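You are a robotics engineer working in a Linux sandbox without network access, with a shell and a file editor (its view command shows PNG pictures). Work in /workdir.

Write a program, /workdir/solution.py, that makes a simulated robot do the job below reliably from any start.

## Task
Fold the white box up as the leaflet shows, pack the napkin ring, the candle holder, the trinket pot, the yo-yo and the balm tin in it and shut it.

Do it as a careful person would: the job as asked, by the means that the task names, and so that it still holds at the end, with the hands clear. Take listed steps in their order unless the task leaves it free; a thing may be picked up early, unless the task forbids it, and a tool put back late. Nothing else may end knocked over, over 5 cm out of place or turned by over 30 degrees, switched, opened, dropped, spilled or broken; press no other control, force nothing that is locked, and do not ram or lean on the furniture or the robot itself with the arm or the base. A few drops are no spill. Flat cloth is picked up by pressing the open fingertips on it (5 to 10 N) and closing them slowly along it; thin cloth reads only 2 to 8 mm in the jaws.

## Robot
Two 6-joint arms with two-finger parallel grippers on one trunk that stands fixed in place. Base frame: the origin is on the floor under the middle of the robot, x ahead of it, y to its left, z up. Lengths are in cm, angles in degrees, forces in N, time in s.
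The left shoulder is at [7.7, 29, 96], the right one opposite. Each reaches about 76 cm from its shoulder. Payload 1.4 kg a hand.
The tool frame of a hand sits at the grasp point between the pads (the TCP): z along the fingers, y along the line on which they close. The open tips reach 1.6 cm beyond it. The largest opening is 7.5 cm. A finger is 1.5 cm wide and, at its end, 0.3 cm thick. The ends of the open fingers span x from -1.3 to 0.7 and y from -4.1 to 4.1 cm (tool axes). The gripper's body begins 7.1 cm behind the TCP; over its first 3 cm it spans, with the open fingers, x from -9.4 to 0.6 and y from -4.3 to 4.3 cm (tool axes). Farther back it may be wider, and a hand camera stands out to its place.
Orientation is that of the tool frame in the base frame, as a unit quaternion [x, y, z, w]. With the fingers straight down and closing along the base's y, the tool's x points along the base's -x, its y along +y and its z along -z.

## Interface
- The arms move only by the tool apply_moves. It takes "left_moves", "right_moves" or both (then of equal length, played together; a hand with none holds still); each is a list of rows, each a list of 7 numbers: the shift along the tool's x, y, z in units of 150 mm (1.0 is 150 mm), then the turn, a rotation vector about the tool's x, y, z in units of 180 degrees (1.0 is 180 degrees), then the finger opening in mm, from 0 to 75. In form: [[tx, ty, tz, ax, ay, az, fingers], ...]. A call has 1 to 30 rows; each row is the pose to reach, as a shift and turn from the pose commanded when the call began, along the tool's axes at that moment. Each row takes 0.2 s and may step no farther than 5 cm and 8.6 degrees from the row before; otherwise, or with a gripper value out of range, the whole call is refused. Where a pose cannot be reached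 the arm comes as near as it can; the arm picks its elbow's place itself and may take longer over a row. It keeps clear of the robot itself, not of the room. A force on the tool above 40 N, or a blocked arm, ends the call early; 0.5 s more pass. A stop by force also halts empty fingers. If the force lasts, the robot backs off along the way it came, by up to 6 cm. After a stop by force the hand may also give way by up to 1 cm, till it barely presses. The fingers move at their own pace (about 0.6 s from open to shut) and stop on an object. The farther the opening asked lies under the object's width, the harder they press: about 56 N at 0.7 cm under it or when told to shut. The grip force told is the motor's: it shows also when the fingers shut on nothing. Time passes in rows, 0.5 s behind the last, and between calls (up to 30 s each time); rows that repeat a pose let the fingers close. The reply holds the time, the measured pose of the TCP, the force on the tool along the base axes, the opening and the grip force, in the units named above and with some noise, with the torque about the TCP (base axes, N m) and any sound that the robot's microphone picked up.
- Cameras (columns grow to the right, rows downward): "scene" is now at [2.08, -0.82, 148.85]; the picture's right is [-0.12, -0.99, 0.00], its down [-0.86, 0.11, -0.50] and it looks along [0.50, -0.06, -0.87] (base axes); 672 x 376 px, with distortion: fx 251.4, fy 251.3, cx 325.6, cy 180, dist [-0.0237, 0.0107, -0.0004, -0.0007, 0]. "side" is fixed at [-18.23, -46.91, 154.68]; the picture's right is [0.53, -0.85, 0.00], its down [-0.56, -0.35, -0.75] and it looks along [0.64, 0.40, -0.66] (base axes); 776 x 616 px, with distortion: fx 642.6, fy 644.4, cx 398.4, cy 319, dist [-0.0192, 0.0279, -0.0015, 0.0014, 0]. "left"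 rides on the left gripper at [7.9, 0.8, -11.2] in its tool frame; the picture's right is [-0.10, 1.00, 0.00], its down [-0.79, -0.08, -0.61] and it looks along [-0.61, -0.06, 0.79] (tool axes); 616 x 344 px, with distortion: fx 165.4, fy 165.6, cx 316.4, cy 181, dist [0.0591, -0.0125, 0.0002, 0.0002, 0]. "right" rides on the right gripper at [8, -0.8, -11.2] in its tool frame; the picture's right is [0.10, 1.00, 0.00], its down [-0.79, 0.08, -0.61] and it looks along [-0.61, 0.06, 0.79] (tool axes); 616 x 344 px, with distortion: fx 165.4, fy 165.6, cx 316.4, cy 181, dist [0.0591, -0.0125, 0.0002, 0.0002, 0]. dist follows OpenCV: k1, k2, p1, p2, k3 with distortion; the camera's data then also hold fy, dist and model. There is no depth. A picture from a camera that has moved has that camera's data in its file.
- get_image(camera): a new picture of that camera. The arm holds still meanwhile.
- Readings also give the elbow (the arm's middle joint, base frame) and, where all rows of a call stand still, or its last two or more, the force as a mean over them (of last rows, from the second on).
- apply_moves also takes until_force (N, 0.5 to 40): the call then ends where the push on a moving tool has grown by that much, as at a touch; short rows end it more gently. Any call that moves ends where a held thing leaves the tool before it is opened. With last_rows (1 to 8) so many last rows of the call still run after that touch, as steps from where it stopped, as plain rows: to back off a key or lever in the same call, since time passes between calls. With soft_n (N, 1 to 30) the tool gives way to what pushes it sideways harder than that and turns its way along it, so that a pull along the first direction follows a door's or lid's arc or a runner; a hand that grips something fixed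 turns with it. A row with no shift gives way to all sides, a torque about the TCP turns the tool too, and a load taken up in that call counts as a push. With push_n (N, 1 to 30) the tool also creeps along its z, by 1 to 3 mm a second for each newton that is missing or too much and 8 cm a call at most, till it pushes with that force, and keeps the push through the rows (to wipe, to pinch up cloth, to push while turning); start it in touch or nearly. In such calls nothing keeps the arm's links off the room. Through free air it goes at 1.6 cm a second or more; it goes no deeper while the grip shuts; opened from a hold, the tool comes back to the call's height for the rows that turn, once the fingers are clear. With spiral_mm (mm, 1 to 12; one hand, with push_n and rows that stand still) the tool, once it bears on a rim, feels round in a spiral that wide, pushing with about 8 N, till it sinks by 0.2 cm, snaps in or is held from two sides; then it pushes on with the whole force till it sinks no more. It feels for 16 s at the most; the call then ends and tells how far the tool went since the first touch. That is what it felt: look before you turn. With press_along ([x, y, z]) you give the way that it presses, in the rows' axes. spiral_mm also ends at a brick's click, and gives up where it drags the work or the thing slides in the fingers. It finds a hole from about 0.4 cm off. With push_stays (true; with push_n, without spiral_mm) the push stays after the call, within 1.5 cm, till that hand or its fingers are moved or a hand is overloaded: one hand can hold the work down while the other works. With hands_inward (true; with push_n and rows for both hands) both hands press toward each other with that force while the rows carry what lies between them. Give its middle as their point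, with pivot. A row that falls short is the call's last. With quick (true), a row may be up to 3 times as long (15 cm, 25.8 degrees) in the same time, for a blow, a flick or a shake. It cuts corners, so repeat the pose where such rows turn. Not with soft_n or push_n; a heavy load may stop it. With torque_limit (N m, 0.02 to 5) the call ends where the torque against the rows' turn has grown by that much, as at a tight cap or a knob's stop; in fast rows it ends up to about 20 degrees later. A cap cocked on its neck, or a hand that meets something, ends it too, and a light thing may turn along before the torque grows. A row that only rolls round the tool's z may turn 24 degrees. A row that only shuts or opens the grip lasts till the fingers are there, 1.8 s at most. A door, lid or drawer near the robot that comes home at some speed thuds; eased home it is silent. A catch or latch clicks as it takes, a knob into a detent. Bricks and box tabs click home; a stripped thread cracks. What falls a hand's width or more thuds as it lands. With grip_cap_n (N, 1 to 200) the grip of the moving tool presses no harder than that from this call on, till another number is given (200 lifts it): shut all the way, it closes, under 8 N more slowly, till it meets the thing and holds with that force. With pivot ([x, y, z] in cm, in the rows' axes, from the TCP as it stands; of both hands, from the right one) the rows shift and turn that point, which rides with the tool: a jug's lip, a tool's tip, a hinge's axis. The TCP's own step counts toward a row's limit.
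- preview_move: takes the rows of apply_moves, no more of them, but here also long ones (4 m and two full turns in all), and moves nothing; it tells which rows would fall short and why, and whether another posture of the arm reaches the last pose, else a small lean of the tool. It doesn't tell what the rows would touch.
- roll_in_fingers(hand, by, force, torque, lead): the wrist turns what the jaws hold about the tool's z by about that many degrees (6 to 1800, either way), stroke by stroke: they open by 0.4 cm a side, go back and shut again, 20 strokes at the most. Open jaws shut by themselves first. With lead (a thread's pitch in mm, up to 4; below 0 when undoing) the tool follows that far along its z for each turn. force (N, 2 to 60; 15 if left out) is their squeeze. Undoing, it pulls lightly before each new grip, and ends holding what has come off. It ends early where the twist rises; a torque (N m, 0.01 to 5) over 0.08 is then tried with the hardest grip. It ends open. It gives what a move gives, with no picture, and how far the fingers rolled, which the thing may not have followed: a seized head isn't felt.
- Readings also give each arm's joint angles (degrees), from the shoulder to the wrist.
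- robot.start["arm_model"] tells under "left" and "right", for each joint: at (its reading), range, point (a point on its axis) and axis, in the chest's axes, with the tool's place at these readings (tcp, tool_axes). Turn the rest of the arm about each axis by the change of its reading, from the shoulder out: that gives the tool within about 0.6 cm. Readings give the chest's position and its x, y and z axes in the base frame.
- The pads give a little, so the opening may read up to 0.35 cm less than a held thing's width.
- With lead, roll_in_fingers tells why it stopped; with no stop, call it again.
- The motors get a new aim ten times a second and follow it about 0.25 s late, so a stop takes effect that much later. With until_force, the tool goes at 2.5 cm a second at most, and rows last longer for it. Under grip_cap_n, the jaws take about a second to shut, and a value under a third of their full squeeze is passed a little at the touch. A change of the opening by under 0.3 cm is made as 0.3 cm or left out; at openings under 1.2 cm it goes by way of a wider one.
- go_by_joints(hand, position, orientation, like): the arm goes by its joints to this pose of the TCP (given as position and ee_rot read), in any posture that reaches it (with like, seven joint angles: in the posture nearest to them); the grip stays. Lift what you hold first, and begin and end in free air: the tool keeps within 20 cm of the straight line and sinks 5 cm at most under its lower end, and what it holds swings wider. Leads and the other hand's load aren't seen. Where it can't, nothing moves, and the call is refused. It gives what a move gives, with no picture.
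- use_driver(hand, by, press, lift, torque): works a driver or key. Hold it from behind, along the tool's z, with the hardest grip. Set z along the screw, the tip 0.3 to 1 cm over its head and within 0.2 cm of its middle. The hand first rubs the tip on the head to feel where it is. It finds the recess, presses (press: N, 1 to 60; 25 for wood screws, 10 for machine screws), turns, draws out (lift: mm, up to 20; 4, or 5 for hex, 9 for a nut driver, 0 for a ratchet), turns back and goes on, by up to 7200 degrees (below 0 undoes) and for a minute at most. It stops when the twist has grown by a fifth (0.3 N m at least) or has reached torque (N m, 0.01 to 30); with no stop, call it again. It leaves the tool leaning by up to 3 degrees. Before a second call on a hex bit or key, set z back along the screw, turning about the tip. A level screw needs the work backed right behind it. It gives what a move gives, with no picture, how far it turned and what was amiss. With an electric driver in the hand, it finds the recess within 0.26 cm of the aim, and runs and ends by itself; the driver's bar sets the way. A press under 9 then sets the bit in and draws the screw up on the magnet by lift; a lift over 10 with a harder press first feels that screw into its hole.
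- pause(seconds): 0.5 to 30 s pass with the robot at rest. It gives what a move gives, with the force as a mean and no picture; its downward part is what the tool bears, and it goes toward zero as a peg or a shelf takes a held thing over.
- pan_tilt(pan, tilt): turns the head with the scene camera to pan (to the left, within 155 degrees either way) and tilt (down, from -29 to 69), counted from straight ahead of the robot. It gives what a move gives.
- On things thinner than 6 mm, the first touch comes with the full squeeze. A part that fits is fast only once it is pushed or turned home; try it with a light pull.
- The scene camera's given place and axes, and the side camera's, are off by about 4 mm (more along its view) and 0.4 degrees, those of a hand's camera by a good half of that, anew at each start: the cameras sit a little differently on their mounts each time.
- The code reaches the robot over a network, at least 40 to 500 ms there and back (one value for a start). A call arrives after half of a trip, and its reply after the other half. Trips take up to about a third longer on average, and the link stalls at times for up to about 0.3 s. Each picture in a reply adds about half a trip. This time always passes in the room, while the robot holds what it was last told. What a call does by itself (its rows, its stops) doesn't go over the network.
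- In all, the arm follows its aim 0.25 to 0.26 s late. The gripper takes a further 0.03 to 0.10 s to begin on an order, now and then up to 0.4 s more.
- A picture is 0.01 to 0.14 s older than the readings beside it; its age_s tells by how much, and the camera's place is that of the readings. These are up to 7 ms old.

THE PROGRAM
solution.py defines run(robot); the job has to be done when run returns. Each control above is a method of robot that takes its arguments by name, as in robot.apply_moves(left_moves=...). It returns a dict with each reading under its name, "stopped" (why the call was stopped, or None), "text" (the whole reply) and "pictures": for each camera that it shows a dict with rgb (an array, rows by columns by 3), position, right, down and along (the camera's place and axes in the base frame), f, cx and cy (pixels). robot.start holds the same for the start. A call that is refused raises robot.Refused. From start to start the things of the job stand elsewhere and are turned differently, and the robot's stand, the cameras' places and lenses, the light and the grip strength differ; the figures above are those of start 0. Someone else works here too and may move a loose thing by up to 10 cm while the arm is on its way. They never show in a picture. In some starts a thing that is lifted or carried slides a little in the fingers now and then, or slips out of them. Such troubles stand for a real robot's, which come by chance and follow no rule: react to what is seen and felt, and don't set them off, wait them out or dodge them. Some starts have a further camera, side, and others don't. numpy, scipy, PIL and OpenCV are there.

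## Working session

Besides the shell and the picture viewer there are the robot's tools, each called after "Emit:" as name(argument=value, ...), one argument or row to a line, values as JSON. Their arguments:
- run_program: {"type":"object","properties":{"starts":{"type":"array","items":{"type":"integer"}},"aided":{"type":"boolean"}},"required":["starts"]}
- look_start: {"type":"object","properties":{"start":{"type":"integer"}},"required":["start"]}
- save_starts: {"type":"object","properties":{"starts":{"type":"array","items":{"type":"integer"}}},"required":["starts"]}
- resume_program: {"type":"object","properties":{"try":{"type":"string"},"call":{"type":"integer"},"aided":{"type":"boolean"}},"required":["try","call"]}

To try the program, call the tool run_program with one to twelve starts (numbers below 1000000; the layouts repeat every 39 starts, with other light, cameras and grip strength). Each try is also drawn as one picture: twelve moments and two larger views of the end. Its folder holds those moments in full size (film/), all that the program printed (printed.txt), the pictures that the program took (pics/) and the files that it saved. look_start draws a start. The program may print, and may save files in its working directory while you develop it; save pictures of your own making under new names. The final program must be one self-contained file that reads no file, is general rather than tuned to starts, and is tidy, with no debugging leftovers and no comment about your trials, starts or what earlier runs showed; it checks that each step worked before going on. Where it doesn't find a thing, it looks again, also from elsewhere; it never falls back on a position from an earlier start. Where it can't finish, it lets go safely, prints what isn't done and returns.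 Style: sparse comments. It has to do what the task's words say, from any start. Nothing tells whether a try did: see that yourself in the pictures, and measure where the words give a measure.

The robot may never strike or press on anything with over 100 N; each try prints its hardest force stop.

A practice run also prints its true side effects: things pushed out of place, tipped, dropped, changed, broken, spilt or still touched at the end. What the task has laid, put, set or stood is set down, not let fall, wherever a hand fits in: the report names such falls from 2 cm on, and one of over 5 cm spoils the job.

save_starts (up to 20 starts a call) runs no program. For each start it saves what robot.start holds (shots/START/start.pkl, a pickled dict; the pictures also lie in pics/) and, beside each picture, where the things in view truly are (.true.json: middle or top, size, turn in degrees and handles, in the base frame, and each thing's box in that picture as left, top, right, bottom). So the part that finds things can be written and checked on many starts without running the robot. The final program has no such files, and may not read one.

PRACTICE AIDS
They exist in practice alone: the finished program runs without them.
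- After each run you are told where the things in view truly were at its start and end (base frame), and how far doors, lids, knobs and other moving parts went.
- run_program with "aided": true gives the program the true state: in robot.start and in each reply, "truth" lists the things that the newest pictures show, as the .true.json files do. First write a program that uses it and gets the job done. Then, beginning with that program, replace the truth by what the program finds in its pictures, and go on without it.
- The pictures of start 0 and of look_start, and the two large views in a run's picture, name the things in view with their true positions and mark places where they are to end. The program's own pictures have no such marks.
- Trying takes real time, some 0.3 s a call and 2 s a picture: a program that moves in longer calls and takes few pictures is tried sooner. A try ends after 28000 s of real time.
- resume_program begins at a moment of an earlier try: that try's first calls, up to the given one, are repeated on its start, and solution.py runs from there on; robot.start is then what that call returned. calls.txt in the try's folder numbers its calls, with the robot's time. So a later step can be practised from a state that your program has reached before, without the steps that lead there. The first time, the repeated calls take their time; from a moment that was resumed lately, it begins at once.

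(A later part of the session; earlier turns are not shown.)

Emit:
run_program(
  starts=[15,21,12,36,9,1,8,10,13,32],
  aided=true,
)

```text
start 15: the program ran to its end; ended at 2155 s after 1224 calls; force stops 0; side effects: none; picture: runs/067_start15/film.png
truly, at the start (base frame, cm): white box middle [37.4, 23.1, 74.1], turned 3.0 degrees; napkin ring middle [21.6, -7.1, 75.0], turned 51.0 degrees; white box inside top [37.4, 23.2, 74.3], turned 3.0 degrees; candle holder middle [20.7, -24.4, 75.0], turned -140.0 degrees; trinket pot middle [50.8, -7.1, 75.1], turned 106.0 degrees; yo-yo middle [32.3, -2.0, 75.1], turned -125.0 degrees; balm tin middle [34.9, -18.7, 74.9], turned -163.0 degrees; white box left front ear middle [27.7, 12.0, 74.1], turned to -0.0 degrees (shut 90.0, open 0.0); white box wall top middle [38.1, 9.7, 74.1], turned to -0.0 degrees (shut 90.0, open 0.0); white box front wall middle [37.9, 12.6, 74.1], turned to -0.0 degrees (shut 90.0, open 0.0); white box inner wall middle [38.2, 6.9, 74.1], turned to -0.0 degrees (shut 90.0, open 0.0); white box left side middle [27.2, 22.5, 74.1], turned to -0.0 degrees (shut 90.0, open 0.0); white box right front ear middle [48.1, 13.1, 74.1], turned to -0.0 degrees (shut 90.0, open 0.0); white box right side middle [47.6, 23.6, 74.1], turned to -0.0 degrees (shut 90.0, open 0.0); white box left back ear middle [26.6, 32.9, 74.1], turned to 0.0 degrees (shut 90.0, open 0.0); white box back wall middle [36.8, 33.5, 74.1], turned to -0.0 degrees (shut 90.0, open 0.0)
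truly, at the end (base frame, cm): white box middle [38.0, -1.4, 74.1], turned 0.0 degrees; napkin ring middle [34.3, -5.4, 75.3], turned 129.0 degrees; white box inside top [38.0, -1.2, 74.3], turned 0.0 degrees; candle holder middle [41.8, -5.1, 75.3], turned -170.0 degrees; trinket pot middle [37.8, -0.8, 75.4], turned 166.0 degrees; yo-yo middle [34.8, 3.4, 75.4], turned -90.0 degrees; balm tin middle [42.8, 2.1, 75.2], turned -115.0 degrees; new sleeve middle [29.0, 80.0, 77.0], turned -90.0 degrees; white box wall top middle [38.1, -9.0, 79.3], turned to 75.6 degrees (shut 90.0, open 0.0); white box left front ear middle [33.3, -9.0, 76.7], turned to 89.6 degrees (shut 90.0, open 0.0); white box front wall middle [38.1, -9.3, 76.7], turned to 89.6 degrees (shut 90.0, open 0.0); white box inner wall middle [38.1, -8.6, 76.9], turned to 103.3 degrees (shut 90.0, open 0.0); white box lid flap middle [38.1, -8.3, 76.9], turned to 89.7 degrees (shut 90.0, open 0.0); white box right front ear middle [42.8, -9.0, 76.7], turned to 89.6 degrees (shut 90.0, open 0.0)
truly, parts that move: white box left front ear turns from 90 (shut) to 0 (open) degrees: -0 at the start, -55.9 to 164 on the way, 89.6 at the end; white box wall top turns from 90 (shut) to 0 (open) degrees: -0 at the start, -0.4 to 90.2 on the way, 75.6 at the end; white box front wall turns from 90 (shut) to 0 (open) degrees: -0 at the start, -0.2 to 90.5 on the way, 89.6 at the end; white box inner wall turns from 90 (shut) to 0 (open) degrees: -0 at the start, -0 to 124.2 on the way, 103.3 at the end; white box left side turns from 90 (shut) to 0 (open) degrees: -0 at the start, -0 to 154.7 on the way, 88.6 at the end; white box right front ear turns from 90 (shut) to 0 (open) degrees: -0 at the start, -64.8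 to 166.2 on the way, 89.6 at the end; white box right side turns from 90 (shut) to 0 (open) degrees: -0 at the start, -0 to 157.3 on the way, 88.9 at the end; white box left back ear turns from 90 (shut) to 0 (open) degrees: 0 at the start, -55.9 to 164.6 on the way, 89.8 at the end
The box is folded, packed and shut.

start 21: the program ran to its end; ended at 1041 s after 667 calls; force stops 0; side effects: none; picture: runs/067_start21/film.png
truly, at the start (base frame, cm): white box middle [36.3, 14.7, 74.1], turned 39.0 degrees; napkin ring middle [22.3, -16.3, 75.0], turned 156.0 degrees; white box inside top [36.2, 14.8, 74.3], turned 39.0 degrees; candle holder middle [21.5, -6.8, 75.0], turned -133.0 degrees; trinket pot middle [19.8, 3.0, 75.1], turned 133.0 degrees; yo-yo middle [50.1, -10.5, 75.1], turned -111.0 degrees; balm tin middle [34.2, -8.6, 74.9], turned -2.0 degrees; white box left side middle [28.4, 8.2, 74.1], turned to -0.0 degrees (shut 90.0, open 0.0); white box left front ear middle [35.0, 0.1, 74.1], turned to -0.0 degrees (shut 90.0, open 0.0); white box front wall middle [42.9, 6.6, 74.1], turned to -0.0 degrees (shut 90.0, open 0.0); white box left back ear middle [21.8, 16.3, 74.1], turned to 0.0 degrees (shut 90.0, open 0.0); white box wall top middle [44.7, 4.3, 74.1], turned to -0.0 degrees (shut 90.0, open 0.0); white box back wall middle [29.6, 22.8, 74.1], turned to -0.0 degrees (shut 90.0, open 0.0); white box inner wall middle [46.5, 2.1, 74.1], turned to -0.0 degrees (shut 90.0, open 0.0); white box right side middle [44.2, 21.1, 74.1], turned to -0.0 degrees (shut 90.0, open 0.0); white box right front ear middle [50.8, 13.0, 74.1], turned to -0.0 degrees (shut 90.0, open 0.0)
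truly, at the end (base frame, cm): white box middle [37.8, -1.3, 74.1], turned 0.0 degrees; napkin ring middle [34.2, -5.9, 75.3], turned 171.0 degrees; white box inside top [37.8, -1.1, 74.3], turned 0.0 degrees; candle holder middle [41.7, -4.6, 75.3], turned -72.0 degrees; trinket pot middle [37.1, -0.8, 75.4], turned -159.0 degrees; yo-yo middle [34.2, 3.5, 75.4], turned -48.0 degrees; balm tin middle [41.3, 3.2, 75.2], turned 52.0 degrees; white box wall top middle [37.8, -8.9, 79.3], turned to 85.6 degrees (shut 90.0, open 0.0); white box left front ear middle [33.1, -8.9, 76.7], turned to 89.6 degrees (shut 90.0, open 0.0); white box front wall middle [37.8, -9.2, 76.7], turned to 89.4 degrees (shut 90.0, open 0.0); white box lid flap middle [37.8, -8.0, 78.5], turned to 90.7 degrees (shut 90.0, open 0.0); white box inner wall middle [37.8, -8.5, 76.8], turned to 93.6 degrees (shut 90.0, open 0.0)
truly, parts that move: white box left side turns from 90 (shut) to 0 (open) degrees: -0 at the start, -0 to 157.1 on the way, 89.1 at the end; white box left front ear turns from 90 (shut) to 0 (open) degrees: -0 at the start, -65.2 to 165 on the way, 89.6 at the end; white box front wall turns from 90 (shut) to 0 (open) degrees: -0 at the start, -0.2 to 90.5 on the way, 89.4 at the end; white box left back ear turns from 90 (shut) to 0 (open) degrees: 0 at the start, -65.1 to 165.5 on the way, 89.4 at the end; white box wall top turns from 90 (shut) to 0 (open) degrees: -0 at the start, -0.5 to 90.9 on the way, 85.6 at the end; white box back wall turns from 90 (shut) to 0 (open) degrees: -0 at the start, -0.2 to 90.5 on the way, 87 at the end; white box inner wall turns from 90 (shut) to 0 (open) degrees: -0 at the start, -0 to 126.8 on the way, 93.6 at the end; white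 box right side turns from 90 (shut) to 0 (open) degrees: -0 at the start, -0 to 159.5 on the way, 89.2 at the end
The box is folded, packed and shut.

start 12: the program ran to its end; ended at 1175 s after 733 calls; force stops 0; side effects: none; picture: runs/067_start12/film.png
truly, at the start (base frame, cm): white box middle [33.8, 33.7, 74.1], turned 33.0 degrees; napkin ring middle [46.0, -10.2, 75.0], turned -109.0 degrees; white box inside top [33.7, 33.8, 74.3], turned 33.0 degrees; candle holder middle [45.9, 1.9, 75.0], turned 81.0 degrees; trinket pot middle [22.9, 7.9, 75.1], turned 68.0 degrees; yo-yo middle [36.3, -10.1, 75.1], turned -22.0 degrees; balm tin middle [56.2, -1.2, 74.9], turned 165.0 degrees; white box left front ear middle [30.9, 19.3, 74.1], turned to -0.0 degrees (shut 90.0, open 0.0); white box wall top middle [41.0, 22.4, 74.1], turned to -0.0 degrees (shut 90.0, open 0.0); white box front wall middle [39.4, 24.9, 74.1], turned to -0.0 degrees (shut 90.0, open 0.0); white box inner wall middle [42.6, 20.0, 74.1], turned to -0.0 degrees (shut 90.0, open 0.0); white box left side middle [25.2, 28.1, 74.1], turned to 0.0 degrees (shut 90.0, open 0.0); white box right front ear middle [48.0, 30.4, 74.1], turned to -0.0 degrees (shut 90.0, open 0.0); white box right side middle [42.3, 39.2, 74.1], turned to -0.0 degrees (shut 90.0, open 0.0); white box left back ear middle [19.5, 36.9, 74.1], turned to 0.0 degrees (shut 90.0, open 0.0); white box back wall middle [28.1, 42.5, 74.1], turned to -0.0 degrees (shut 90.0, open 0.0)
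truly, at the end (base frame, cm): white box middle [38.2, -2.3, 74.1], turned 2.0 degrees; napkin ring middle [34.8, -6.2, 75.3], turned -50.0 degrees; white box inside top [38.2, -2.1, 74.3], turned 2.0 degrees; candle holder middle [42.3, -5.7, 75.3], turned 132.0 degrees; trinket pot middle [38.0, -1.5, 75.4], turned 20.0 degrees; yo-yo middle [34.7, 2.3, 75.4], turned 35.0 degrees; balm tin middle [41.8, 2.7, 75.2], turned -134.0 degrees; white box wall top middle [38.4, -9.9, 79.3], turned to 85.5 degrees (shut 90.0, open 0.0); white box left front ear middle [33.7, -10.0, 76.7], turned to 89.6 degrees (shut 90.0, open 0.0); white box front wall middle [38.4, -10.2, 76.7], turned to 89.5 degrees (shut 90.0, open 0.0)
truly, parts that move: white box left front ear turns from 90 (shut) to 0 (open) degrees: -0 at the start, -67.3 to 164.1 on the way, 89.6 at the end; white box wall top turns from 90 (shut) to 0 (open) degrees: -0 at the start, -0.9 to 90.2 on the way, 85.5 at the end; white box front wall turns from 90 (shut) to 0 (open) degrees: -0 at the start, -0.2 to 90.5 on the way, 89.5 at the end; white box inner wall turns from 90 (shut) to 0 (open) degrees: -0 at the start, -0 to 127 on the way, 93.6 at the end; white box left side turns from 90 (shut) to 0 (open) degrees: 0 at the start, 0 to 157.7 on the way, 89.1 at the end; white box right front ear turns from 90 (shut) to 0 (open) degrees: -0 at the start, -68.3 to 166.6 on the way, 89.6 at the end; white box right side turns from 90 (shut) to 0 (open) degrees: -0 at the start, -0 to 158.3 on the way, 89.1 at the end; white box left back ear turns from 90 (shut) to 0 (open) degrees: 0 at the start, -67.3 to 162.4 on the way, 89.5 at the end
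The box is folded, packed and shut.

start 36: the program ran to its end; ended at 1122 s after 714 calls; force stops 0; side effects: none; picture: runs/067_start36/film.png
truly, at the start (base frame, cm): white box middle [39.5, 23.9, 74.1], turned 10.0 degrees; napkin ring middle [22.1, -7.5, 75.0], turned -122.0 degrees; white box inside top [39.4, 24.0, 74.3], turned 10.0 degrees; candle holder middle [41.7, -16.4, 75.0], turned -67.0 degrees; trinket pot middle [32.5, -6.2, 75.1], turned -87.0 degrees; yo-yo middle [26.6, -20.5, 75.1], turned 114.0 degrees; balm tin middle [24.2, -0.2, 74.9], turned 173.0 degrees; white box left front ear middle [31.2, 11.8, 74.1], turned to -0.0 degrees (shut 90.0, open 0.0); white box left side middle [29.4, 22.1, 74.1], turned to -0.0 degrees (shut 90.0, open 0.0); white box front wall middle [41.2, 13.5, 74.1], turned to -0.0 degrees (shut 90.0, open 0.0); white box wall top middle [41.7, 10.7, 74.1], turned to -0.0 degrees (shut 90.0, open 0.0); white box inner wall middle [42.2, 7.9, 74.1], turned to -0.0 degrees (shut 90.0, open 0.0); white box left back ear middle [27.7, 32.4, 74.1], turned to 0.0 degrees (shut 90.0, open 0.0); white box right front ear middle [51.3, 15.2, 74.1], turned to -0.0 degrees (shut 90.0, open 0.0); white box back wall middle [37.7, 34.2, 74.1], turned to -0.0 degrees (shut 90.0, open 0.0); white box right side middle [49.5, 25.6, 74.1], turned to -0.0 degrees (shut 90.0, open 0.0)
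truly, at the end (base frame, cm): white box middle [39.7, -0.8, 74.1], turned -3.0 degrees; napkin ring middle [35.8, -4.9, 75.3], turned -115.0 degrees; white box inside top [39.7, -0.6, 74.3], turned -3.0 degrees; candle holder middle [43.1, -4.6, 75.3], turned -9.0 degrees; trinket pot middle [39.4, 0.2, 75.4], turned -43.0 degrees; yo-yo middle [36.3, 4.0, 75.4], turned 110.0 degrees; balm tin middle [43.5, 3.7, 75.2], turned 113.0 degrees; white box wall top middle [39.4, -8.4, 79.3], turned to 84.7 degrees (shut 90.0, open 0.0); white box left front ear middle [34.7, -8.2, 76.7], turned to 89.6 degrees (shut 90.0, open 0.0); white box front wall middle [39.4, -8.7, 76.7], turned to 89.5 degrees (shut 90.0, open 0.0)
truly, parts that move: white box left front ear turns from 90 (shut) to 0 (open) degrees: -0 at the start, -68.9 to 165.8 on the way, 89.6 at the end; white box left side turns from 90 (shut) to 0 (open) degrees: -0 at the start, -0 to 158.2 on the way, 89 at the end; white box front wall turns from 90 (shut) to 0 (open) degrees: -0 at the start, -0.6 to 90.5 on the way, 89.5 at the end; white box wall top turns from 90 (shut) to 0 (open) degrees: -0 at the start, -0.6 to 90.2 on the way, 84.7 at the end; white box inner wall turns from 90 (shut) to 0 (open) degrees: -0 at the start, -0 to 128.2 on the way, 94.4 at the end; white box left back ear turns from 90 (shut) to 0 (open) degrees: 0 at the start, -68.8 to 165.4 on the way, 89.5 at the end; white box right front ear turns from 90 (shut) to 0 (open) degrees: -0 at the start, -68.9 to 166.4 on the way, 89.6 at the end; white box back wall turns from 90 (shut) to 0 (open) degrees: -0 at the start, -0.2 to 90.5 on the way, 88.1 at the end
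The box is folded, packed and shut.

start 9: the program ran to its end; ended at 1018 s after 643 calls; force stops 0; side effects: none; picture: runs/067_start9/film.png
truly, at the start (base frame, cm): white box middle [40.1, 24.6, 74.1], turned -8.0 degrees; napkin ring middle [24.3, -12.4, 75.0], turned -149.0 degrees; white box inside top [40.1, 24.8, 74.3], turned -8.0 degrees; candle holder middle [41.1, 0.3, 75.0], turned -108.0 degrees; trinket pot middle [35.6, -12.3, 75.1], turned -150.0 degrees; yo-yo middle [27.7, 3.0, 75.1], turned 120.0 degrees; balm tin middle [45.0, -10.8, 74.9], turned 46.0 degrees; white box left side middle [30.0, 26.0, 74.1], turned to -0.0 degrees (shut 90.0, open 0.0); white box left front ear middle [28.5, 15.6, 74.1], turned to -0.0 degrees (shut 90.0, open 0.0); white box front wall middle [38.6, 14.2, 74.1], turned to -0.0 degrees (shut 90.0, open 0.0); white box wall top middle [38.2, 11.4, 74.1], turned to -0.0 degrees (shut 90.0, open 0.0); white box inner wall middle [37.8, 8.5, 74.1], turned to -0.0 degrees (shut 90.0, open 0.0); white box left back ear middle [31.5, 36.3, 74.1], turned to 0.0 degrees (shut 90.0, open 0.0); white box back wall middle [41.6, 35.0, 74.1], turned to -0.0 degrees (shut 90.0, open 0.0); white box right side middle [50.2, 23.1, 74.1], turned to -0.0 degrees (shut 90.0, open 0.0); white box right front ear middle [48.7, 12.8, 74.1], turned to -0.0 degrees (shut 90.0, open 0.0)
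truly, at the end (base frame, cm): white box middle [39.3, -2.2, 74.1], turned -3.0 degrees; napkin ring middle [35.3, -6.2, 75.3], turned -150.0 degrees; white box inside top [39.3, -2.0, 74.3], turned -3.0 degrees; candle holder middle [43.0, -5.7, 75.3], turned -65.0 degrees; trinket pot middle [38.9, -1.3, 75.4], turned -95.0 degrees; yo-yo middle [35.7, 2.4, 75.4], turned 146.0 degrees; balm tin middle [42.9, 2.6, 75.2], turned 104.0 degrees; white box wall top middle [38.9, -9.8, 79.3], turned to 83.4 degrees (shut 90.0, open 0.0); white box left front ear middle [34.2, -9.5, 76.7], turned to 89.6 degrees (shut 90.0, open 0.0); white box front wall middle [38.9, -10.1, 76.7], turned to 89.5 degrees (shut 90.0, open 0.0); white box inner wall middle [38.9, -9.4, 76.8], turned to 95.7 degrees (shut 90.0, open 0.0); white box lid flap middle [39.0, -9.0, 77.1], turned to 87.1 degrees (shut 90.0, open 0.0)
truly, parts that move: white box left side turns from 90 (shut) to 0 (open) degrees: -0 at the start, -0 to 159.2 on the way, 89 at the end; white box left front ear turns from 90 (shut) to 0 (open) degrees: -0 at the start, -72.1 to 165 on the way, 89.6 at the end; white box front wall turns from 90 (shut) to 0 (open) degrees: -0 at the start, -0.4 to 90.5 on the way, 89.5 at the end; white box wall top turns from 90 (shut) to 0 (open) degrees: -0 at the start, -0.9 to 89.3 on the way, 83.4 at the end; white box inner wall turns from 90 (shut) to 0 (open) degrees: -0 at the start, -0 to 127.8 on the way, 95.7 at the end; white box left back ear turns from 90 (shut) to 0 (open) degrees: 0 at the start, -72 to 166.2 on the way, 89.5 at the end; white box back wall turns from 90 (shut) to 0 (open) degrees: -0 at the start, -0.6 to 90.5 on the way, 87.5 at the end; white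 box right side turns from 90 (shut) to 0 (open) degrees: -0 at the start, -0 to 159.1 on the way, 89.1 at the end
The box is folded, packed and shut.

start 1: the program ran to its end; ended at 1185 s after 658 calls; force stops 0; side effects: none; picture: runs/067_start1/film.png
truly, at the start (base frame, cm): white box middle [35.0, 13.1, 74.1], turned 16.0 degrees; napkin ring middle [24.3, -11.2, 75.0], turned -112.0 degrees; white box inside top [35.0, 13.3, 74.3], turned 16.0 degrees; candle holder middle [30.1, -27.7, 75.0], turned -33.0 degrees; trinket pot middle [44.1, -30.1, 75.1], turned 48.0 degrees; yo-yo middle [48.0, -16.0, 75.1], turned -29.0 degrees; balm tin middle [33.4, -14.1, 74.9], turned 20.0 degrees; white box left side middle [25.2, 10.3, 74.1], turned to -0.0 degrees (shut 90.0, open 0.0); white box left front ear middle [28.1, 0.2, 74.1], turned to -0.0 degrees (shut 90.0, open 0.0); white box front wall middle [37.9, 3.0, 74.1], turned to -0.0 degrees (shut 90.0, open 0.0); white box wall top middle [38.7, 0.2, 74.1], turned to -0.0 degrees (shut 90.0, open 0.0); white box inner wall middle [39.5, -2.5, 74.1], turned to -0.0 degrees (shut 90.0, open 0.0); white box left back ear middle [22.4, 20.3, 74.1], turned to 0.0 degrees (shut 90.0, open 0.0); white box back wall middle [32.1, 23.2, 74.1], turned to -0.0 degrees (shut 90.0, open 0.0); white box right side middle [44.9, 15.9, 74.1], turned to -0.0 degrees (shut 90.0, open 0.0); white box right front ear middle [47.7, 5.8, 74.1], turned to -0.0 degrees (shut 90.0, open 0.0)
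truly, at the end (base frame, cm): white box middle [38.9, -2.5, 74.1], turned -1.0 degrees; napkin ring middle [35.1, -6.6, 75.3], turned -109.0 degrees; white box inside top [38.9, -2.3, 74.3], turned -1.0 degrees; candle holder middle [42.5, -5.9, 75.3], turned 1.0 degrees; trinket pot middle [38.4, -1.4, 75.4], turned 137.0 degrees; yo-yo middle [35.3, 2.2, 75.4], turned 35.0 degrees; balm tin middle [42.4, 2.1, 75.2], turned 66.0 degrees; new sleeve middle [34.0, 80.0, 77.0], turned -90.0 degrees; white box wall top middle [38.7, -10.1, 79.3], turned to 86.5 degrees (shut 90.0, open 0.0); white box left front ear middle [34.0, -10.0, 76.7], turned to 89.6 degrees (shut 90.0, open 0.0); white box front wall middle [38.7, -10.4, 76.7], turned to 89.4 degrees (shut 90.0, open 0.0); white box inner wall middle [38.7, -9.7, 76.8], turned to 92.7 degrees (shut 90.0, open 0.0); white box lid flap middle [38.7, -9.3, 77.0], turned to 86.9 degrees (shut 90.0, open 0.0)
truly, parts that move: white box left side turns from 90 (shut) to 0 (open) degrees: -0 at the start, -0 to 158.3 on the way, 89.3 at the end; white box left front ear turns from 90 (shut) to 0 (open) degrees: -0 at the start, -69.7 to 163.6 on the way, 89.6 at the end; white box front wall turns from 90 (shut) to 0 (open) degrees: -0 at the start, -0.4 to 90.5 on the way, 89.4 at the end; white box wall top turns from 90 (shut) to 0 (open) degrees: -0 at the start, -1.4 to 91.7 on the way, 86.5 at the end; white box inner wall turns from 90 (shut) to 0 (open) degrees: -0 at the start, -0 to 127.3 on the way, 92.7 at the end; white box left back ear turns from 90 (shut) to 0 (open) degrees: 0 at the start, -69.7 to 164 on the way, 89.4 at the end; white box back wall turns from 90 (shut) to 0 (open) degrees: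 -0 at the start, -0.9 to 90.5 on the way, 87.6 at the end; white box right side turns from 90 (shut) to 0 (open) degrees: -0 at the start, -0 to 160 on the way, 89.3 at the end
The box is folded, packed and shut.

start 8: the program ran to its end; ended at 490 s after 334 calls; force stops 0; side effects: none; picture: runs/067_start8/film.png
truly, at the start (base frame, cm): white box middle [50.2, 13.8, 74.1], turned 1.0 degrees; napkin ring middle [50.6, -25.4, 75.0], turned 22.0 degrees; white box inside top [50.2, 14.0, 74.3], turned 1.0 degrees; candle holder middle [55.2, -18.0, 75.0], turned -1.0 degrees; trinket pot middle [39.5, -21.0, 75.1], turned 137.0 degrees; yo-yo middle [33.3, -9.4, 75.1], turned 78.0 degrees; balm tin middle [48.1, -14.7, 74.9], turned 97.0 degrees; white box left side middle [40.0, 13.6, 74.1], turned to -0.0 degrees (shut 90.0, open 0.0); white box left front ear middle [40.2, 3.1, 74.1], turned to -0.0 degrees (shut 90.0, open 0.0); white box left back ear middle [39.8, 24.0, 74.1], turned to 0.0 degrees (shut 90.0, open 0.0); white box front wall middle [50.4, 3.3, 74.1], turned to -0.0 degrees (shut 90.0, open 0.0); white box wall top middle [50.5, 0.4, 74.1], turned to -0.0 degrees (shut 90.0, open 0.0); white box inner wall middle [50.5, -2.4, 74.1], turned to -0.0 degrees (shut 90.0, open 0.0); white box back wall middle [50.0, 24.3, 74.1], turned to -0.0 degrees (shut 90.0, open 0.0); white box left lid wing middle [40.7, 34.4, 74.1], turned to 0.0 degrees (shut 90.0, open 0.0); white box lid middle [49.8, 34.2, 74.1], turned to 0.0 degrees (shut 90.0, open 0.0)
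truly, at the end (base frame, cm): white box middle [40.0, 20.5, 74.2], turned -3.0 degrees; napkin ring middle [50.6, -25.4, 75.0], turned 22.0 degrees; white box inside top [40.0, 20.7, 74.3], turned -3.0 degrees; candle holder middle [55.2, -18.0, 75.0], turned -1.0 degrees; trinket pot middle [39.5, -21.0, 75.1], turned 137.0 degrees; yo-yo middle [33.3, -9.4, 75.1], turned 78.0 degrees; balm tin middle [48.1, -14.7, 74.9], turned 97.0 degrees; white box left lid wing middle [32.1, 41.8, 74.2], turned to 0.1 degrees (shut 90.0, open 0.0); white box lid middle [41.2, 40.9, 74.1], turned to 0.0 degrees (shut 90.0, open 0.0); white box lid flap middle [41.8, 50.4, 74.2], turned to 0.0 degrees (shut 90.0, open 0.0); white box left back ear middle [35.5, 28.5, 76.9], turned to 87.2 degrees (shut 90.0, open 0.0); white box back wall middle [40.6, 31.0, 74.2], turned to -0.0 degrees (shut 90.0, open 0.0); white box right back ear middle [45.4, 27.9, 76.8], turned to 88.3 degrees (shut 90.0, open 0.0); white box left side middle [32.2, 21.0, 76.7], turned to 85.9 degrees (shut 90.0, open 0.0); white box right lid wing middle [50.4, 40.7, 74.2], turned to 0.5 degrees (shut 90.0, open 0.0); white box right side middle [47.7, 20.0, 76.7], turned to 87.5 degrees (shut 90.0, open 0.0)
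truly, parts that move: white box left side turns from 90 (shut) to 0 (open) degrees: -0 at the start, -0 to 160.3 on the way, 85.9 at the end; white box left front ear turns from 90 (shut) to 0 (open) degrees: -0 at the start, -75.6 to 163.6 on the way, 86 at the end; white box left back ear turns from 90 (shut) to 0 (open) degrees: 0 at the start, -75.5 to 165.5 on the way, 87.2 at the end; white box front wall turns from 90 (shut) to 0 (open) degrees: -0 at the start, -0.6 to 74.6 on the way, 39.5 at the end; white box wall top turns from 90 (shut) to 0 (open) degrees: -0 at the start, -0.6 to 12.1 on the way, 1.2 at the end; white box inner wall turns from 90 (shut) to 0 (open) degrees: -0 at the start, -0 to 75.7 on the way, 40.9 at the end; white box back wall turns from 90 (shut) to 0 (open) degrees: -0 at the start, -0 to 0.3 on the way, -0 at the end; white box left lid wing turns from 90 (shut) to 0 (open) degrees: 0 at the start, 0 to 0.1 on the way, 0.1 at the end
CRASH

start 10: the program ran to its end; ended at 1210 s after 736 calls; force stops 0; side effects: none; picture: runs/067_start10/film.png
truly, at the start (base frame, cm): white box middle [46.2, 25.7, 74.1], turned 13.0 degrees; napkin ring middle [45.8, -4.9, 75.0], turned 6.0 degrees; white box inside top [46.2, 25.9, 74.3], turned 13.0 degrees; candle holder middle [33.1, -6.5, 75.0], turned -108.0 degrees; trinket pot middle [45.7, -13.3, 75.1], turned 33.0 degrees; yo-yo middle [59.7, 0.7, 75.1], turned -124.0 degrees; balm tin middle [54.9, -11.8, 74.9], turned 48.0 degrees; white box left front ear middle [38.7, 13.2, 74.1], turned to -0.0 degrees (shut 90.0, open 0.0); white box left side middle [36.3, 23.4, 74.1], turned to -0.0 degrees (shut 90.0, open 0.0); white box front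 wall middle [48.6, 15.5, 74.1], turned to -0.0 degrees (shut 90.0, open 0.0); white box wall top middle [49.3, 12.7, 74.1], turned to -0.0 degrees (shut 90.0, open 0.0); white box inner wall middle [50.0, 10.0, 74.1], turned to -0.0 degrees (shut 90.0, open 0.0); white box left back ear middle [33.9, 33.6, 74.1], turned to 0.0 degrees (shut 90.0, open 0.0); white box back wall middle [43.8, 35.9, 74.1], turned to -0.0 degrees (shut 90.0, open 0.0); white box right front ear middle [58.6, 17.9, 74.1], turned to -0.0 degrees (shut 90.0, open 0.0); white box right side middle [56.2, 28.1, 74.1], turned to -0.0 degrees (shut 90.0, open 0.0)
truly, at the end (base frame, cm): white box middle [39.5, -2.0, 74.1], turned -3.0 degrees; napkin ring middle [35.5, -6.1, 75.3], turned 65.0 degrees; white box inside top [39.5, -1.9, 74.3], turned -3.0 degrees; candle holder middle [43.0, -5.7, 75.3], turned -64.0 degrees; trinket pot middle [39.0, -1.2, 75.4], turned 98.0 degrees; yo-yo middle [36.3, 3.0, 75.4], turned -74.0 degrees; balm tin middle [43.3, 2.7, 75.2], turned 132.0 degrees; white box wall top middle [39.1, -9.6, 79.3], turned to 85.4 degrees (shut 90.0, open 0.0); white box left front ear middle [34.4, -9.4, 76.7], turned to 89.6 degrees (shut 90.0, open 0.0); white box front wall middle [39.1, -10.0, 76.7], turned to 89.5 degrees (shut 90.0, open 0.0); white box inner wall middle [39.1, -9.2, 76.8], turned to 93.8 degrees (shut 90.0, open 0.0); white box lid flap middle [39.2, -8.8, 77.1], turned to 86.9 degrees (shut 90.0, open 0.0)
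truly, parts that move: white box left front ear turns from 90 (shut) to 0 (open) degrees: -0 at the start, -72.8 to 164.7 on the way, 89.6 at the end; white box left side turns from 90 (shut) to 0 (open) degrees: -0 at the start, -0 to 159.5 on the way, 89.1 at the end; white box front wall turns from 90 (shut) to 0 (open) degrees: -0 at the start, -0.3 to 90.5 on the way, 89.5 at the end; white box wall top turns from 90 (shut) to 0 (open) degrees: -0 at the start, -0.5 to 90.9 on the way, 85.4 at the end; white box inner wall turns from 90 (shut) to 0 (open) degrees: -0 at the start, -0 to 130.4 on the way, 93.8 at the end; white box left back ear turns from 90 (shut) to 0 (open) degrees: 0 at the start, -72.7 to 165.6 on the way, 89.5 at the end; white box back wall turns from 90 (shut) to 0 (open) degrees: -0 at the start, -0.2 to 90.5 on the way, 87.6 at the end; white box right front ear turns from 90 (shut) to 0 (open) degrees: -0 at the start, -66.7 to 166.8 on the way, 89.6 at the end
The box is folded, packed and shut.

start 13: the program ran to its end; ended at 1225 s after 669 calls; force stops 1, the hardest at 40 N; side effects: none; picture: runs/067_start13/film.png
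truly, at the start (base frame, cm): white box middle [38.9, 32.3, 74.1], turned 13.0 degrees; napkin ring middle [60.7, 4.5, 75.0], turned -154.0 degrees; white box inside top [38.9, 32.5, 74.3], turned 13.0 degrees; candle holder middle [62.7, -11.9, 75.0], turned 85.0 degrees; trinket pot middle [30.2, -10.4, 75.1], turned -15.0 degrees; yo-yo middle [43.7, 2.7, 75.1], turned 1.0 degrees; balm tin middle [42.3, -18.4, 74.9], turned 19.0 degrees; white box left front ear middle [31.4, 19.7, 74.1], turned to -0.0 degrees (shut 90.0, open 0.0); white box wall top middle [42.0, 19.3, 74.1], turned to -0.0 degrees (shut 90.0, open 0.0); white box front wall middle [41.3, 22.1, 74.1], turned to -0.0 degrees (shut 90.0, open 0.0); white box inner wall middle [42.6, 16.5, 74.1], turned to -0.0 degrees (shut 90.0, open 0.0); white box left side middle [28.9, 29.9, 74.1], turned to -0.0 degrees (shut 90.0, open 0.0); white box right front ear middle [51.2, 24.4, 74.1], turned to -0.0 degrees (shut 90.0, open 0.0); white box left back ear middle [26.6, 40.1, 74.1], turned to 0.0 degrees (shut 90.0, open 0.0); white box right side middle [48.8, 34.7, 74.1], turned to -0.0 degrees (shut 90.0, open 0.0); white box back wall middle [36.5, 42.5, 74.1], turned to -0.0 degrees (shut 90.0, open 0.0)
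truly, at the end (base frame, cm): white box middle [39.9, -2.1, 74.1], turned -1.0 degrees; napkin ring middle [36.2, -5.8, 75.3], turned -104.0 degrees; white box inside top [39.9, -1.9, 74.3], turned -1.0 degrees; candle holder middle [43.6, -5.3, 75.3], turned 156.0 degrees; trinket pot middle [40.5, -0.6, 75.4], turned 19.0 degrees; yo-yo middle [36.4, 2.6, 75.4], turned 45.0 degrees; balm tin middle [43.7, 2.8, 75.2], turned 88.0 degrees; white box wall top middle [39.8, -9.7, 79.3], turned to 85.9 degrees (shut 90.0, open 0.0); white box left front ear middle [35.0, -9.6, 76.7], turned to 89.6 degrees (shut 90.0, open 0.0); white box front wall middle [39.8, -10.0, 76.7], turned to 89.4 degrees (shut 90.0, open 0.0); white box inner wall middle [39.8, -9.3, 76.8], turned to 93.3 degrees (shut 90.0, open 0.0)
truly, parts that move: white box left front ear turns from 90 (shut) to 0 (open) degrees: -0 at the start, -62.7 to 163.7 on the way, 89.6 at the end; white box wall top turns from 90 (shut) to 0 (open) degrees: -0 at the start, -0.5 to 91.5 on the way, 85.9 at the end; white box front wall turns from 90 (shut) to 0 (open) degrees: -0 at the start, -0.2 to 90.5 on the way, 89.4 at the end; white box inner wall turns from 90 (shut) to 0 (open) degrees: -0 at the start, -0 to 126.7 on the way, 93.3 at the end; white box left side turns from 90 (shut) to 0 (open) degrees: -0 at the start, -0 to 157 on the way, 89.2 at the end; white box right front ear turns from 90 (shut) to 0 (open) degrees: -0 at the start, -73.4 to 167.8 on the way, 89.6 at the end; white box left back ear turns from 90 (shut) to 0 (open) degrees: 0 at the start, -62.7 to 165.4 on the way, 89.5 at the end; white box right side turns from 90 (shut) to 0 (open) degrees: -0 at the start, -0 to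 159.6 on the way, 89.3 at the end
The box is folded, packed and shut.

start 32: the program ran to its end; ended at 1029 s after 654 calls; force stops 0; side effects: none; picture: runs/067_start32/film.png
truly, at the start (base frame, cm): white box middle [36.2, 30.1, 74.1], turned 7.0 degrees; napkin ring middle [25.4, 0.5, 75.0], turned -27.0 degrees; white box inside top [36.1, 30.2, 74.3], turned 7.0 degrees; candle holder middle [33.5, -13.9, 75.0], turned 135.0 degrees; trinket pot middle [46.0, 0.7, 75.1], turned -174.0 degrees; yo-yo middle [59.0, -5.1, 75.1], turned 38.0 degrees; balm tin middle [34.3, -3.0, 74.9], turned -41.0 degrees; white box front wall middle [37.3, 19.6, 74.1], turned to -0.0 degrees (shut 90.0, open 0.0); white box left front ear middle [27.2, 18.5, 74.1], turned to -0.0 degrees (shut 90.0, open 0.0); white box wall top middle [37.7, 16.8, 74.1], turned to -0.0 degrees (shut 90.0, open 0.0); white box left side middle [26.0, 28.9, 74.1], turned to -0.0 degrees (shut 90.0, open 0.0); white box inner wall middle [38.0, 13.9, 74.1], turned to -0.0 degrees (shut 90.0, open 0.0); white box right front ear middle [47.5, 20.8, 74.1], turned to -0.0 degrees (shut 90.0, open 0.0); white box right side middle [46.3, 31.2, 74.1], turned to -0.0 degrees (shut 90.0, open 0.0); white box back wall middle [35.0, 40.5, 74.1], turned to -0.0 degrees (shut 90.0, open 0.0); white box left back ear middle [24.8, 39.3, 74.1], turned to 0.0 degrees (shut 90.0, open 0.0)
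truly, at the end (base frame, cm): white box middle [39.9, -1.8, 74.1], turned -2.0 degrees; napkin ring middle [36.2, -5.7, 75.3], turned -76.0 degrees; white box inside top [39.9, -1.6, 74.3], turned -2.0 degrees; candle holder middle [43.7, -5.6, 75.3], turned -173.0 degrees; trinket pot middle [39.5, -1.3, 75.4], turned -124.0 degrees; yo-yo middle [36.4, 3.0, 75.4], turned 95.0 degrees; balm tin middle [43.5, 2.7, 75.2], turned 1.0 degrees; leaflet middle [64.9, 40.5, 87.3], turned -78.0 degrees; white box wall top middle [39.6, -9.4, 79.3], turned to 84.2 degrees (shut 90.0, open 0.0); white box left front ear middle [34.9, -9.3, 76.7], turned to 89.6 degrees (shut 90.0, open 0.0); white box front wall middle [39.6, -9.7, 76.7], turned to 89.5 degrees (shut 90.0, open 0.0)
truly, parts that move: white box front wall turns from 90 (shut) to 0 (open) degrees: -0 at the start, -0.2 to 90.5 on the way, 89.5 at the end; white box left front ear turns from 90 (shut) to 0 (open) degrees: -0 at the start, -68.6 to 162.5 on the way, 89.6 at the end; white box wall top turns from 90 (shut) to 0 (open) degrees: -0 at the start, -0.4 to 89.6 on the way, 84.2 at the end; white box left side turns from 90 (shut) to 0 (open) degrees: -0 at the start, -0 to 158.1 on the way, 89 at the end; white box inner wall turns from 90 (shut) to 0 (open) degrees: -0 at the start, -0 to 126.1 on the way, 94.9 at the end; white box right front ear turns from 90 (shut) to 0 (open) degrees: -0 at the start, -71.7 to 166.5 on the way, 89.6 at the end; white box right side turns from 90 (shut) to 0 (open) degrees: -0 at the start, -0 to 159.2 on the way, 89.4 at the end; white box back wall turns from 90 (shut) to 0 (open) degrees: -0 at the start, -0.2 to 90.5 on the way, 87.6 at the end
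The box is folded, packed and shut.
```

```bash
cd /workdir && for s in 15 21 12 36 9 1 8 10 13 32; do echo "--- $s"; grep -E 'FAILED|!!|Error|END|   lid ' runs/067_start$s/log.txt | cut -c1-170; done; cat sec.sh
```

```text
--- 15
  !! stopped in row 7 (right hand): the held thing left the tool; the commanded pose is now the measured one
  !! stopped in row 16 (right hand): the held thing left the tool; the commanded pose is now the measured one
  !! stopped in row 4 (right hand): the held thing left the tool; the commanded pose is now the measured one
  FAILED Failed('the wing L does not come up')
  FAILED Failed('the wing L does not come up')
  FAILED Failed('the wing L does not come up')
  FAILED Failed('the wing L does not come up')
   lid 163 91 (90.5) 57 (57.5) 48 (47.4)
   lid 216 90 (90.3) 92 (90.6) 87 (89.7)
END real 2152 cpu 45
--- 21
  !! stopped in row 14 (right hand): the held thing left the tool; the commanded pose is now the measured one
   lid 172 88 (90.5) 61 (57.0) 48 (48.6)
   lid 205 88 (87.0) 92 (87.7) 87 (90.7)
END real 1367 cpu 40
--- 12
  !! stopped in row 2 (right hand): the held thing left the tool; the commanded pose is now the measured one
   lid 120 90 (90.5) 57 (55.9) 48 (48.3)
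   lid 200 89 (87.5) 92 (92.4) 87 (87.3)
END real 1492 cpu 37
--- 36
  FAILED Moved('the balm tin is not where it was')
  FAILED Moved('the napkin ring is not where it was')
  FAILED Moved('the napkin ring is not where it was')
  FAILED Moved('the balm tin is not where it was')
  FAILED Moved('the napkin ring is not where it was')
  !! stopped in row 5 (right hand): the held thing left the tool; the commanded pose is now the measured one
   lid 180 90 (90.5) 56 (55.6) 47 (47.2)
   lid 220 90 (88.1) 92 (92.4) 87 (87.4)
END real 1345 cpu 45
--- 9
  !! stopped in row 4 (right hand): the held thing left the tool; the commanded pose is now the measured one
   lid 139 90 (90.5) 59 (58.0) 48 (47.8)
   lid 206 89 (87.5) 92 (92.6) 87 (87.1)
END real 1259 cpu 35
--- 1
  FAILED Moved('the napkin ring is not in the fingers')
  !! stopped in row 4 (right hand): the held thing left the tool; the commanded pose is now the measured one
  !! stopped in row 6 (right hand): the held thing left the tool; the commanded pose is now the measured one
   lid 162 91 (90.5) 61 (61.3) 49 (48.1)
   lid 220 89 (87.6) 92 (92.9) 87 (86.9)
END real 1465 cpu 36
--- 8
  FAILED Failed('the front wall does not roll over')
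  FAILED Failed('there is no way to slide the box')
  FAILED Failed('there is no way to slide the box')
  FAILED Failed('there is no way to slide the box')
  FAILED Failed('there is no way to slide the box')
  FAILED Failed('there is no way to slide the box')
  FAILED Failed('there is no way to slide the box')
    if s.fails>globals().get('MAXFAIL',6): raise RuntimeError('too many failures')
RuntimeError: too many failures
END real 639 cpu 37
--- 10
  !! stopped in row 6 (right hand): the held thing left the tool; the commanded pose is now the measured one
  !! stopped in row 4 (right hand): the held thing left the tool; the commanded pose is now the measured one
  FAILED Moved('the yo-yo is not in the fingers')
   lid 174 90 (90.5) 58 (56.5) 49 (48.3)
   lid 212 88 (87.6) 92 (92.8) 87 (86.9)
END real 1396 cpu 35
--- 13
  !! stopped in row 2 (left hand): the force on the tool passed its limit at 40 N (the readings are from after the stop); the commanded pose is now the measured one
  FAILED Blocked('stopped in row 2 (left hand): the force on the tool passed its limit at 40 N (the readings are from after the stop); the commanded pose is now the measu
  !! stopped in row 13 (right hand): the held thing left the tool; the commanded pose is now the measured one
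  !! stopped in row 4 (right hand): the held thing left the tool; the commanded pose is now the measured one
   lid 153 89 (90.5) 60 (58.2) 49 (49.0)
   lid 183 89 (87.5) 92 (92.7) 87 (87.0)
END real 1511 cpu 35
--- 32
  !! stopped in row 7 (right hand): the held thing left the tool; the commanded pose is now the measured one
  !! stopped in row 4 (right hand): the held thing left the tool; the commanded pose is now the measured one
   lid 158 89 (90.5) 58 (55.9) 42 (42.6)
   lid 197 89 (87.6) 92 (93.1) 87 (86.6)
END real 1280 cpu 36
#!/bin/bash
# sec.sh run from [to]  print a section of a log
awk -v a="$2" -v b="${3:-ZZZZ}" '$0~a{p=1} p&&$0~b&&!($0~a){exit} p' runs/$1/log.txt | grep -v '^  File\|^    [a-zA-Z~^]\|     scan' | cut -c1-${W:-200}
```

```bash
cd /workdir && W=210 ./sec.sh 067_start8 '== front' | head -40; echo; grep -n '^==' runs/067_start8/log.txt | tail -22 | cut -c1-60; W=210 ./sec.sh 067_start8 '== pry inner' '== pry side'
```

```text
== front #292 t=422 real=562
  poor look ('right',) 0.91 67 [0.11 0.06 1.13]
   #295 look s r 0.97/267 moved 0.04 [39.24 18.9 ] -0.1 err [-0.76  0.  ] -0.1 | front -1 (0.3) | inner 33 (30.8)
     (20, 38, 3.8, 30, 0, 0) front 10.0 rim 5.9 inner 46.7 | r [ -2.1  -15.99   5.18] e[ 0.2  -0.36 -0.13] F[1.7, -0.9, -4.6] w0.0 39.4 
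     (50, 45, 3.4, 32, 2, 0) front 30.7 rim 11.4 inner 64.8 | r [ -2.15 -12.94   7.08] e[ 0.15 -0.58 -0.37] F[-1.0, -4.0, 1.7] w2.02 0.0 
     (80, 50, 3.2, 35, 5, 0) front 60.3 rim 12.1 inner 75.7 | r [-1.97 -9.08  6.89] e[ 0.33 -0.11  0.05] F[-3.0, -5.4, 3.4] w5.01 0.1 
     (90, 85, 3.4, 35, 6.2, 0) front 58.1 rim 1.5 inner 43.6 | r [-1.68 -6.9   4.71] e[ 0.62 -0.16  0.31] F[-2.6, -5.1, 2.2] w6.3 0.5 
     (90, 110, 3.6, 25, 5.2, 0) front 64.9 rim 3.2 inner 50.7 | r [-2.05 -6.57  3.55] e[ 0.25 -0.31  0.04] F[-2.0, -5.9, 2.9] w5.15 1.0 
     (90, 135, 3.6, 12, 3.7, 0) front 74.6 rim 3.4 inner 55.2 | r [-2.1  -6.63  2.86] e[ 0.2  -0.23  0.12] F[-2.3, -6.6, 4.4] w4.14 7.9 
     shut front 73.4 rim 5.3 inner 60.8 | r [-2.14 -7.59  2.8 ] e[0.16 0.01 0.2 ] F[0.1, -5.8, 2.8] w3.89 10.5 
  FAILED Failed('the front wall does not roll over')
   #314 look s 1.00/297 moved 2.40 [39.23 20.51] -3.3 err [-0.77  0.01] -0.3 | front 41 (39.5) | inner 124 (40.9)
== drag 39.0 18.0 #314 t=461 real=606
  FAILED Failed('there is no way to slide the box')
   #318 look s 1.00/262 moved 0.01 [39.23 20.5 ] -3.3 err [-0.77 -0.  ] -0.3 | front 41 (39.5) | inner 124 (40.9)
== drag 39.0 18.0 #318 t=467 real=612
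  FAILED Failed('there is no way to slide the box')
   #322 look s 1.00/265 moved 0.01 [39.24 20.51] -3.3 err [-0.76  0.01] -0.3 | front 41 (39.5) | inner 124 (40.9)
== drag 39.0 18.0 #322 t=473 real=619
  FAILED Failed('there is no way to slide the box')
   #326 look s 1.00/265 moved 0.01 [39.24 20.51] -3.2 err [-0.76  0.01] -0.2 | front 41 (39.5) | inner 124 (40.9)
== drag 39.0 18.0 #326 t=478 real=625
  FAILED Failed('there is no way to slide the box')
   #330 look s 1.00/262 moved 0.01 [39.23 20.51] -3.3 err [-0.77  0.01] -0.3 | front 41 (39.5) | inner 124 (40.9)
== drag 39.0 18.0 #330 t=484 real=631
  FAILED Failed('there is no way to slide the box')
   #334 look s 1.00/264 moved 0.01 [39.23 20.51] -3.3 err [-0.77  0.01] -0.3 | front 41 (39.5) | inner 124 (40.9)
== drag 39.0 18.0 #334 t=490 real=637
  FAILED Failed('there is no way to slide the box')
Traceback (most recent call last):
<run_path>.Failed: there is no way to slide the box

During handling of the above exception, another exception occurred:

Traceback (most recent call last):
RuntimeError: too many failures

92:== pry side R #109 t=160 real=242
99:== pry side L #121 t=180 real=263
111:== drag 39.0 18.0 #143 t=216 real=303
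117:== steady right 4 -2 #159 t=236 real=322
120:== sweep side L #164 t=245 real=331
139:== steady right -3 -2 #186 t=274 real=376
142:== sweep side R #193 t=282 real=387
165:== steady right 0 -5.5 #219 t=315 real=428
168:== ear back ear L #226 t=323 real=435
177:== ear back ear R #238 t=343 real=462
186:== steady left 0 3.7 #252 t=365 real=487
189:== ear front ear L #257 t=370 real=493
198:== ear front ear R #269 t=391 real=518
211:== ease side R #284 t=412 real=549
217:== ease side L #292 t=422 real=562
218:== front #292 t=422 real=562
234:== drag 39.0 18.0 #314 t=461 real=606
239:== drag 39.0 18.0 #318 t=467 real=612
244:== drag 39.0 18.0 #322 t=473 real=619
249:== drag 39.0 18.0 #326 t=478 real=625
254:== drag 39.0 18.0 #330 t=484 real=631
259:== drag 39.0 18.0 #334 t=490 real=637
== pry inner #88 t=122 real=194
   #90 look l 0.96/130 moved 0.17 [39.46 17.43] 1.4 err [-0.64 -0.07] 0.4
     shut inner 0.8 | l [ -0.29 -16.6    0.02] e[-0.29 -0.46 -0.12] F[0.4, 0.8, 22.3] w4.82 13.4 
     15 inner 16.5 | l [ -0.3  -16.07   0.71] e[-0.3  -0.21 -0.22] F[1.0, -1.0, 23.8] w4.76 10.5 
     30 inner 31.8 | l [ -0.32 -15.85   1.38] e[-0.32 -0.22 -0.12] F[2.1, -0.6, 21.0] w4.7 8.3 
     44 inner 46.1 | l [ -0.41 -15.51   1.8 ] e[-0.41 -0.24 -0.18] F[0.7, 0.3, 22.2] w4.51 14.4 
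     reckoned 18 inner 17.9 | l [  0.07 -17.53   7.34] e[ 0.07 -0.24  0.06] F[-7.1, 6.0, -0.2] w7.5 0.0 
   #100 look l 0.98/129 moved 0.70 [39.94 17.08] 1.0 err [-0.56 -0.02] -0.0
     shut inner 17.9 | l [ -0.28 -16.41   0.01] e[-0.28 -0.27 -0.13] F[-1.5, 1.8, 22.6] w4.76 8.9 
     15 inner 36.4 | l [ -0.38 -15.9    0.67] e[-0.38 -0.06 -0.25] F[1.9, -1.5, 23.4] w4.65 10.7 
     30 inner 50.7 | l [ -0.36 -15.85   1.35] e[-0.36 -0.25 -0.14] F[0.9, 0.0, 20.4] w4.37 13.7 
     44 inner 66.0 | l [ -0.41 -15.4    1.73] e[-0.41 -0.15 -0.22] F[-1.1, 1.1, 22.7] w4.31 9.8 
     reckoned 31 inner 31.6 | l [ -0.03 -17.38   7.37] e[-0.03 -0.1   0.1 ] F[-6.6, 6.9, -0.7] w7.5 0.1 
```

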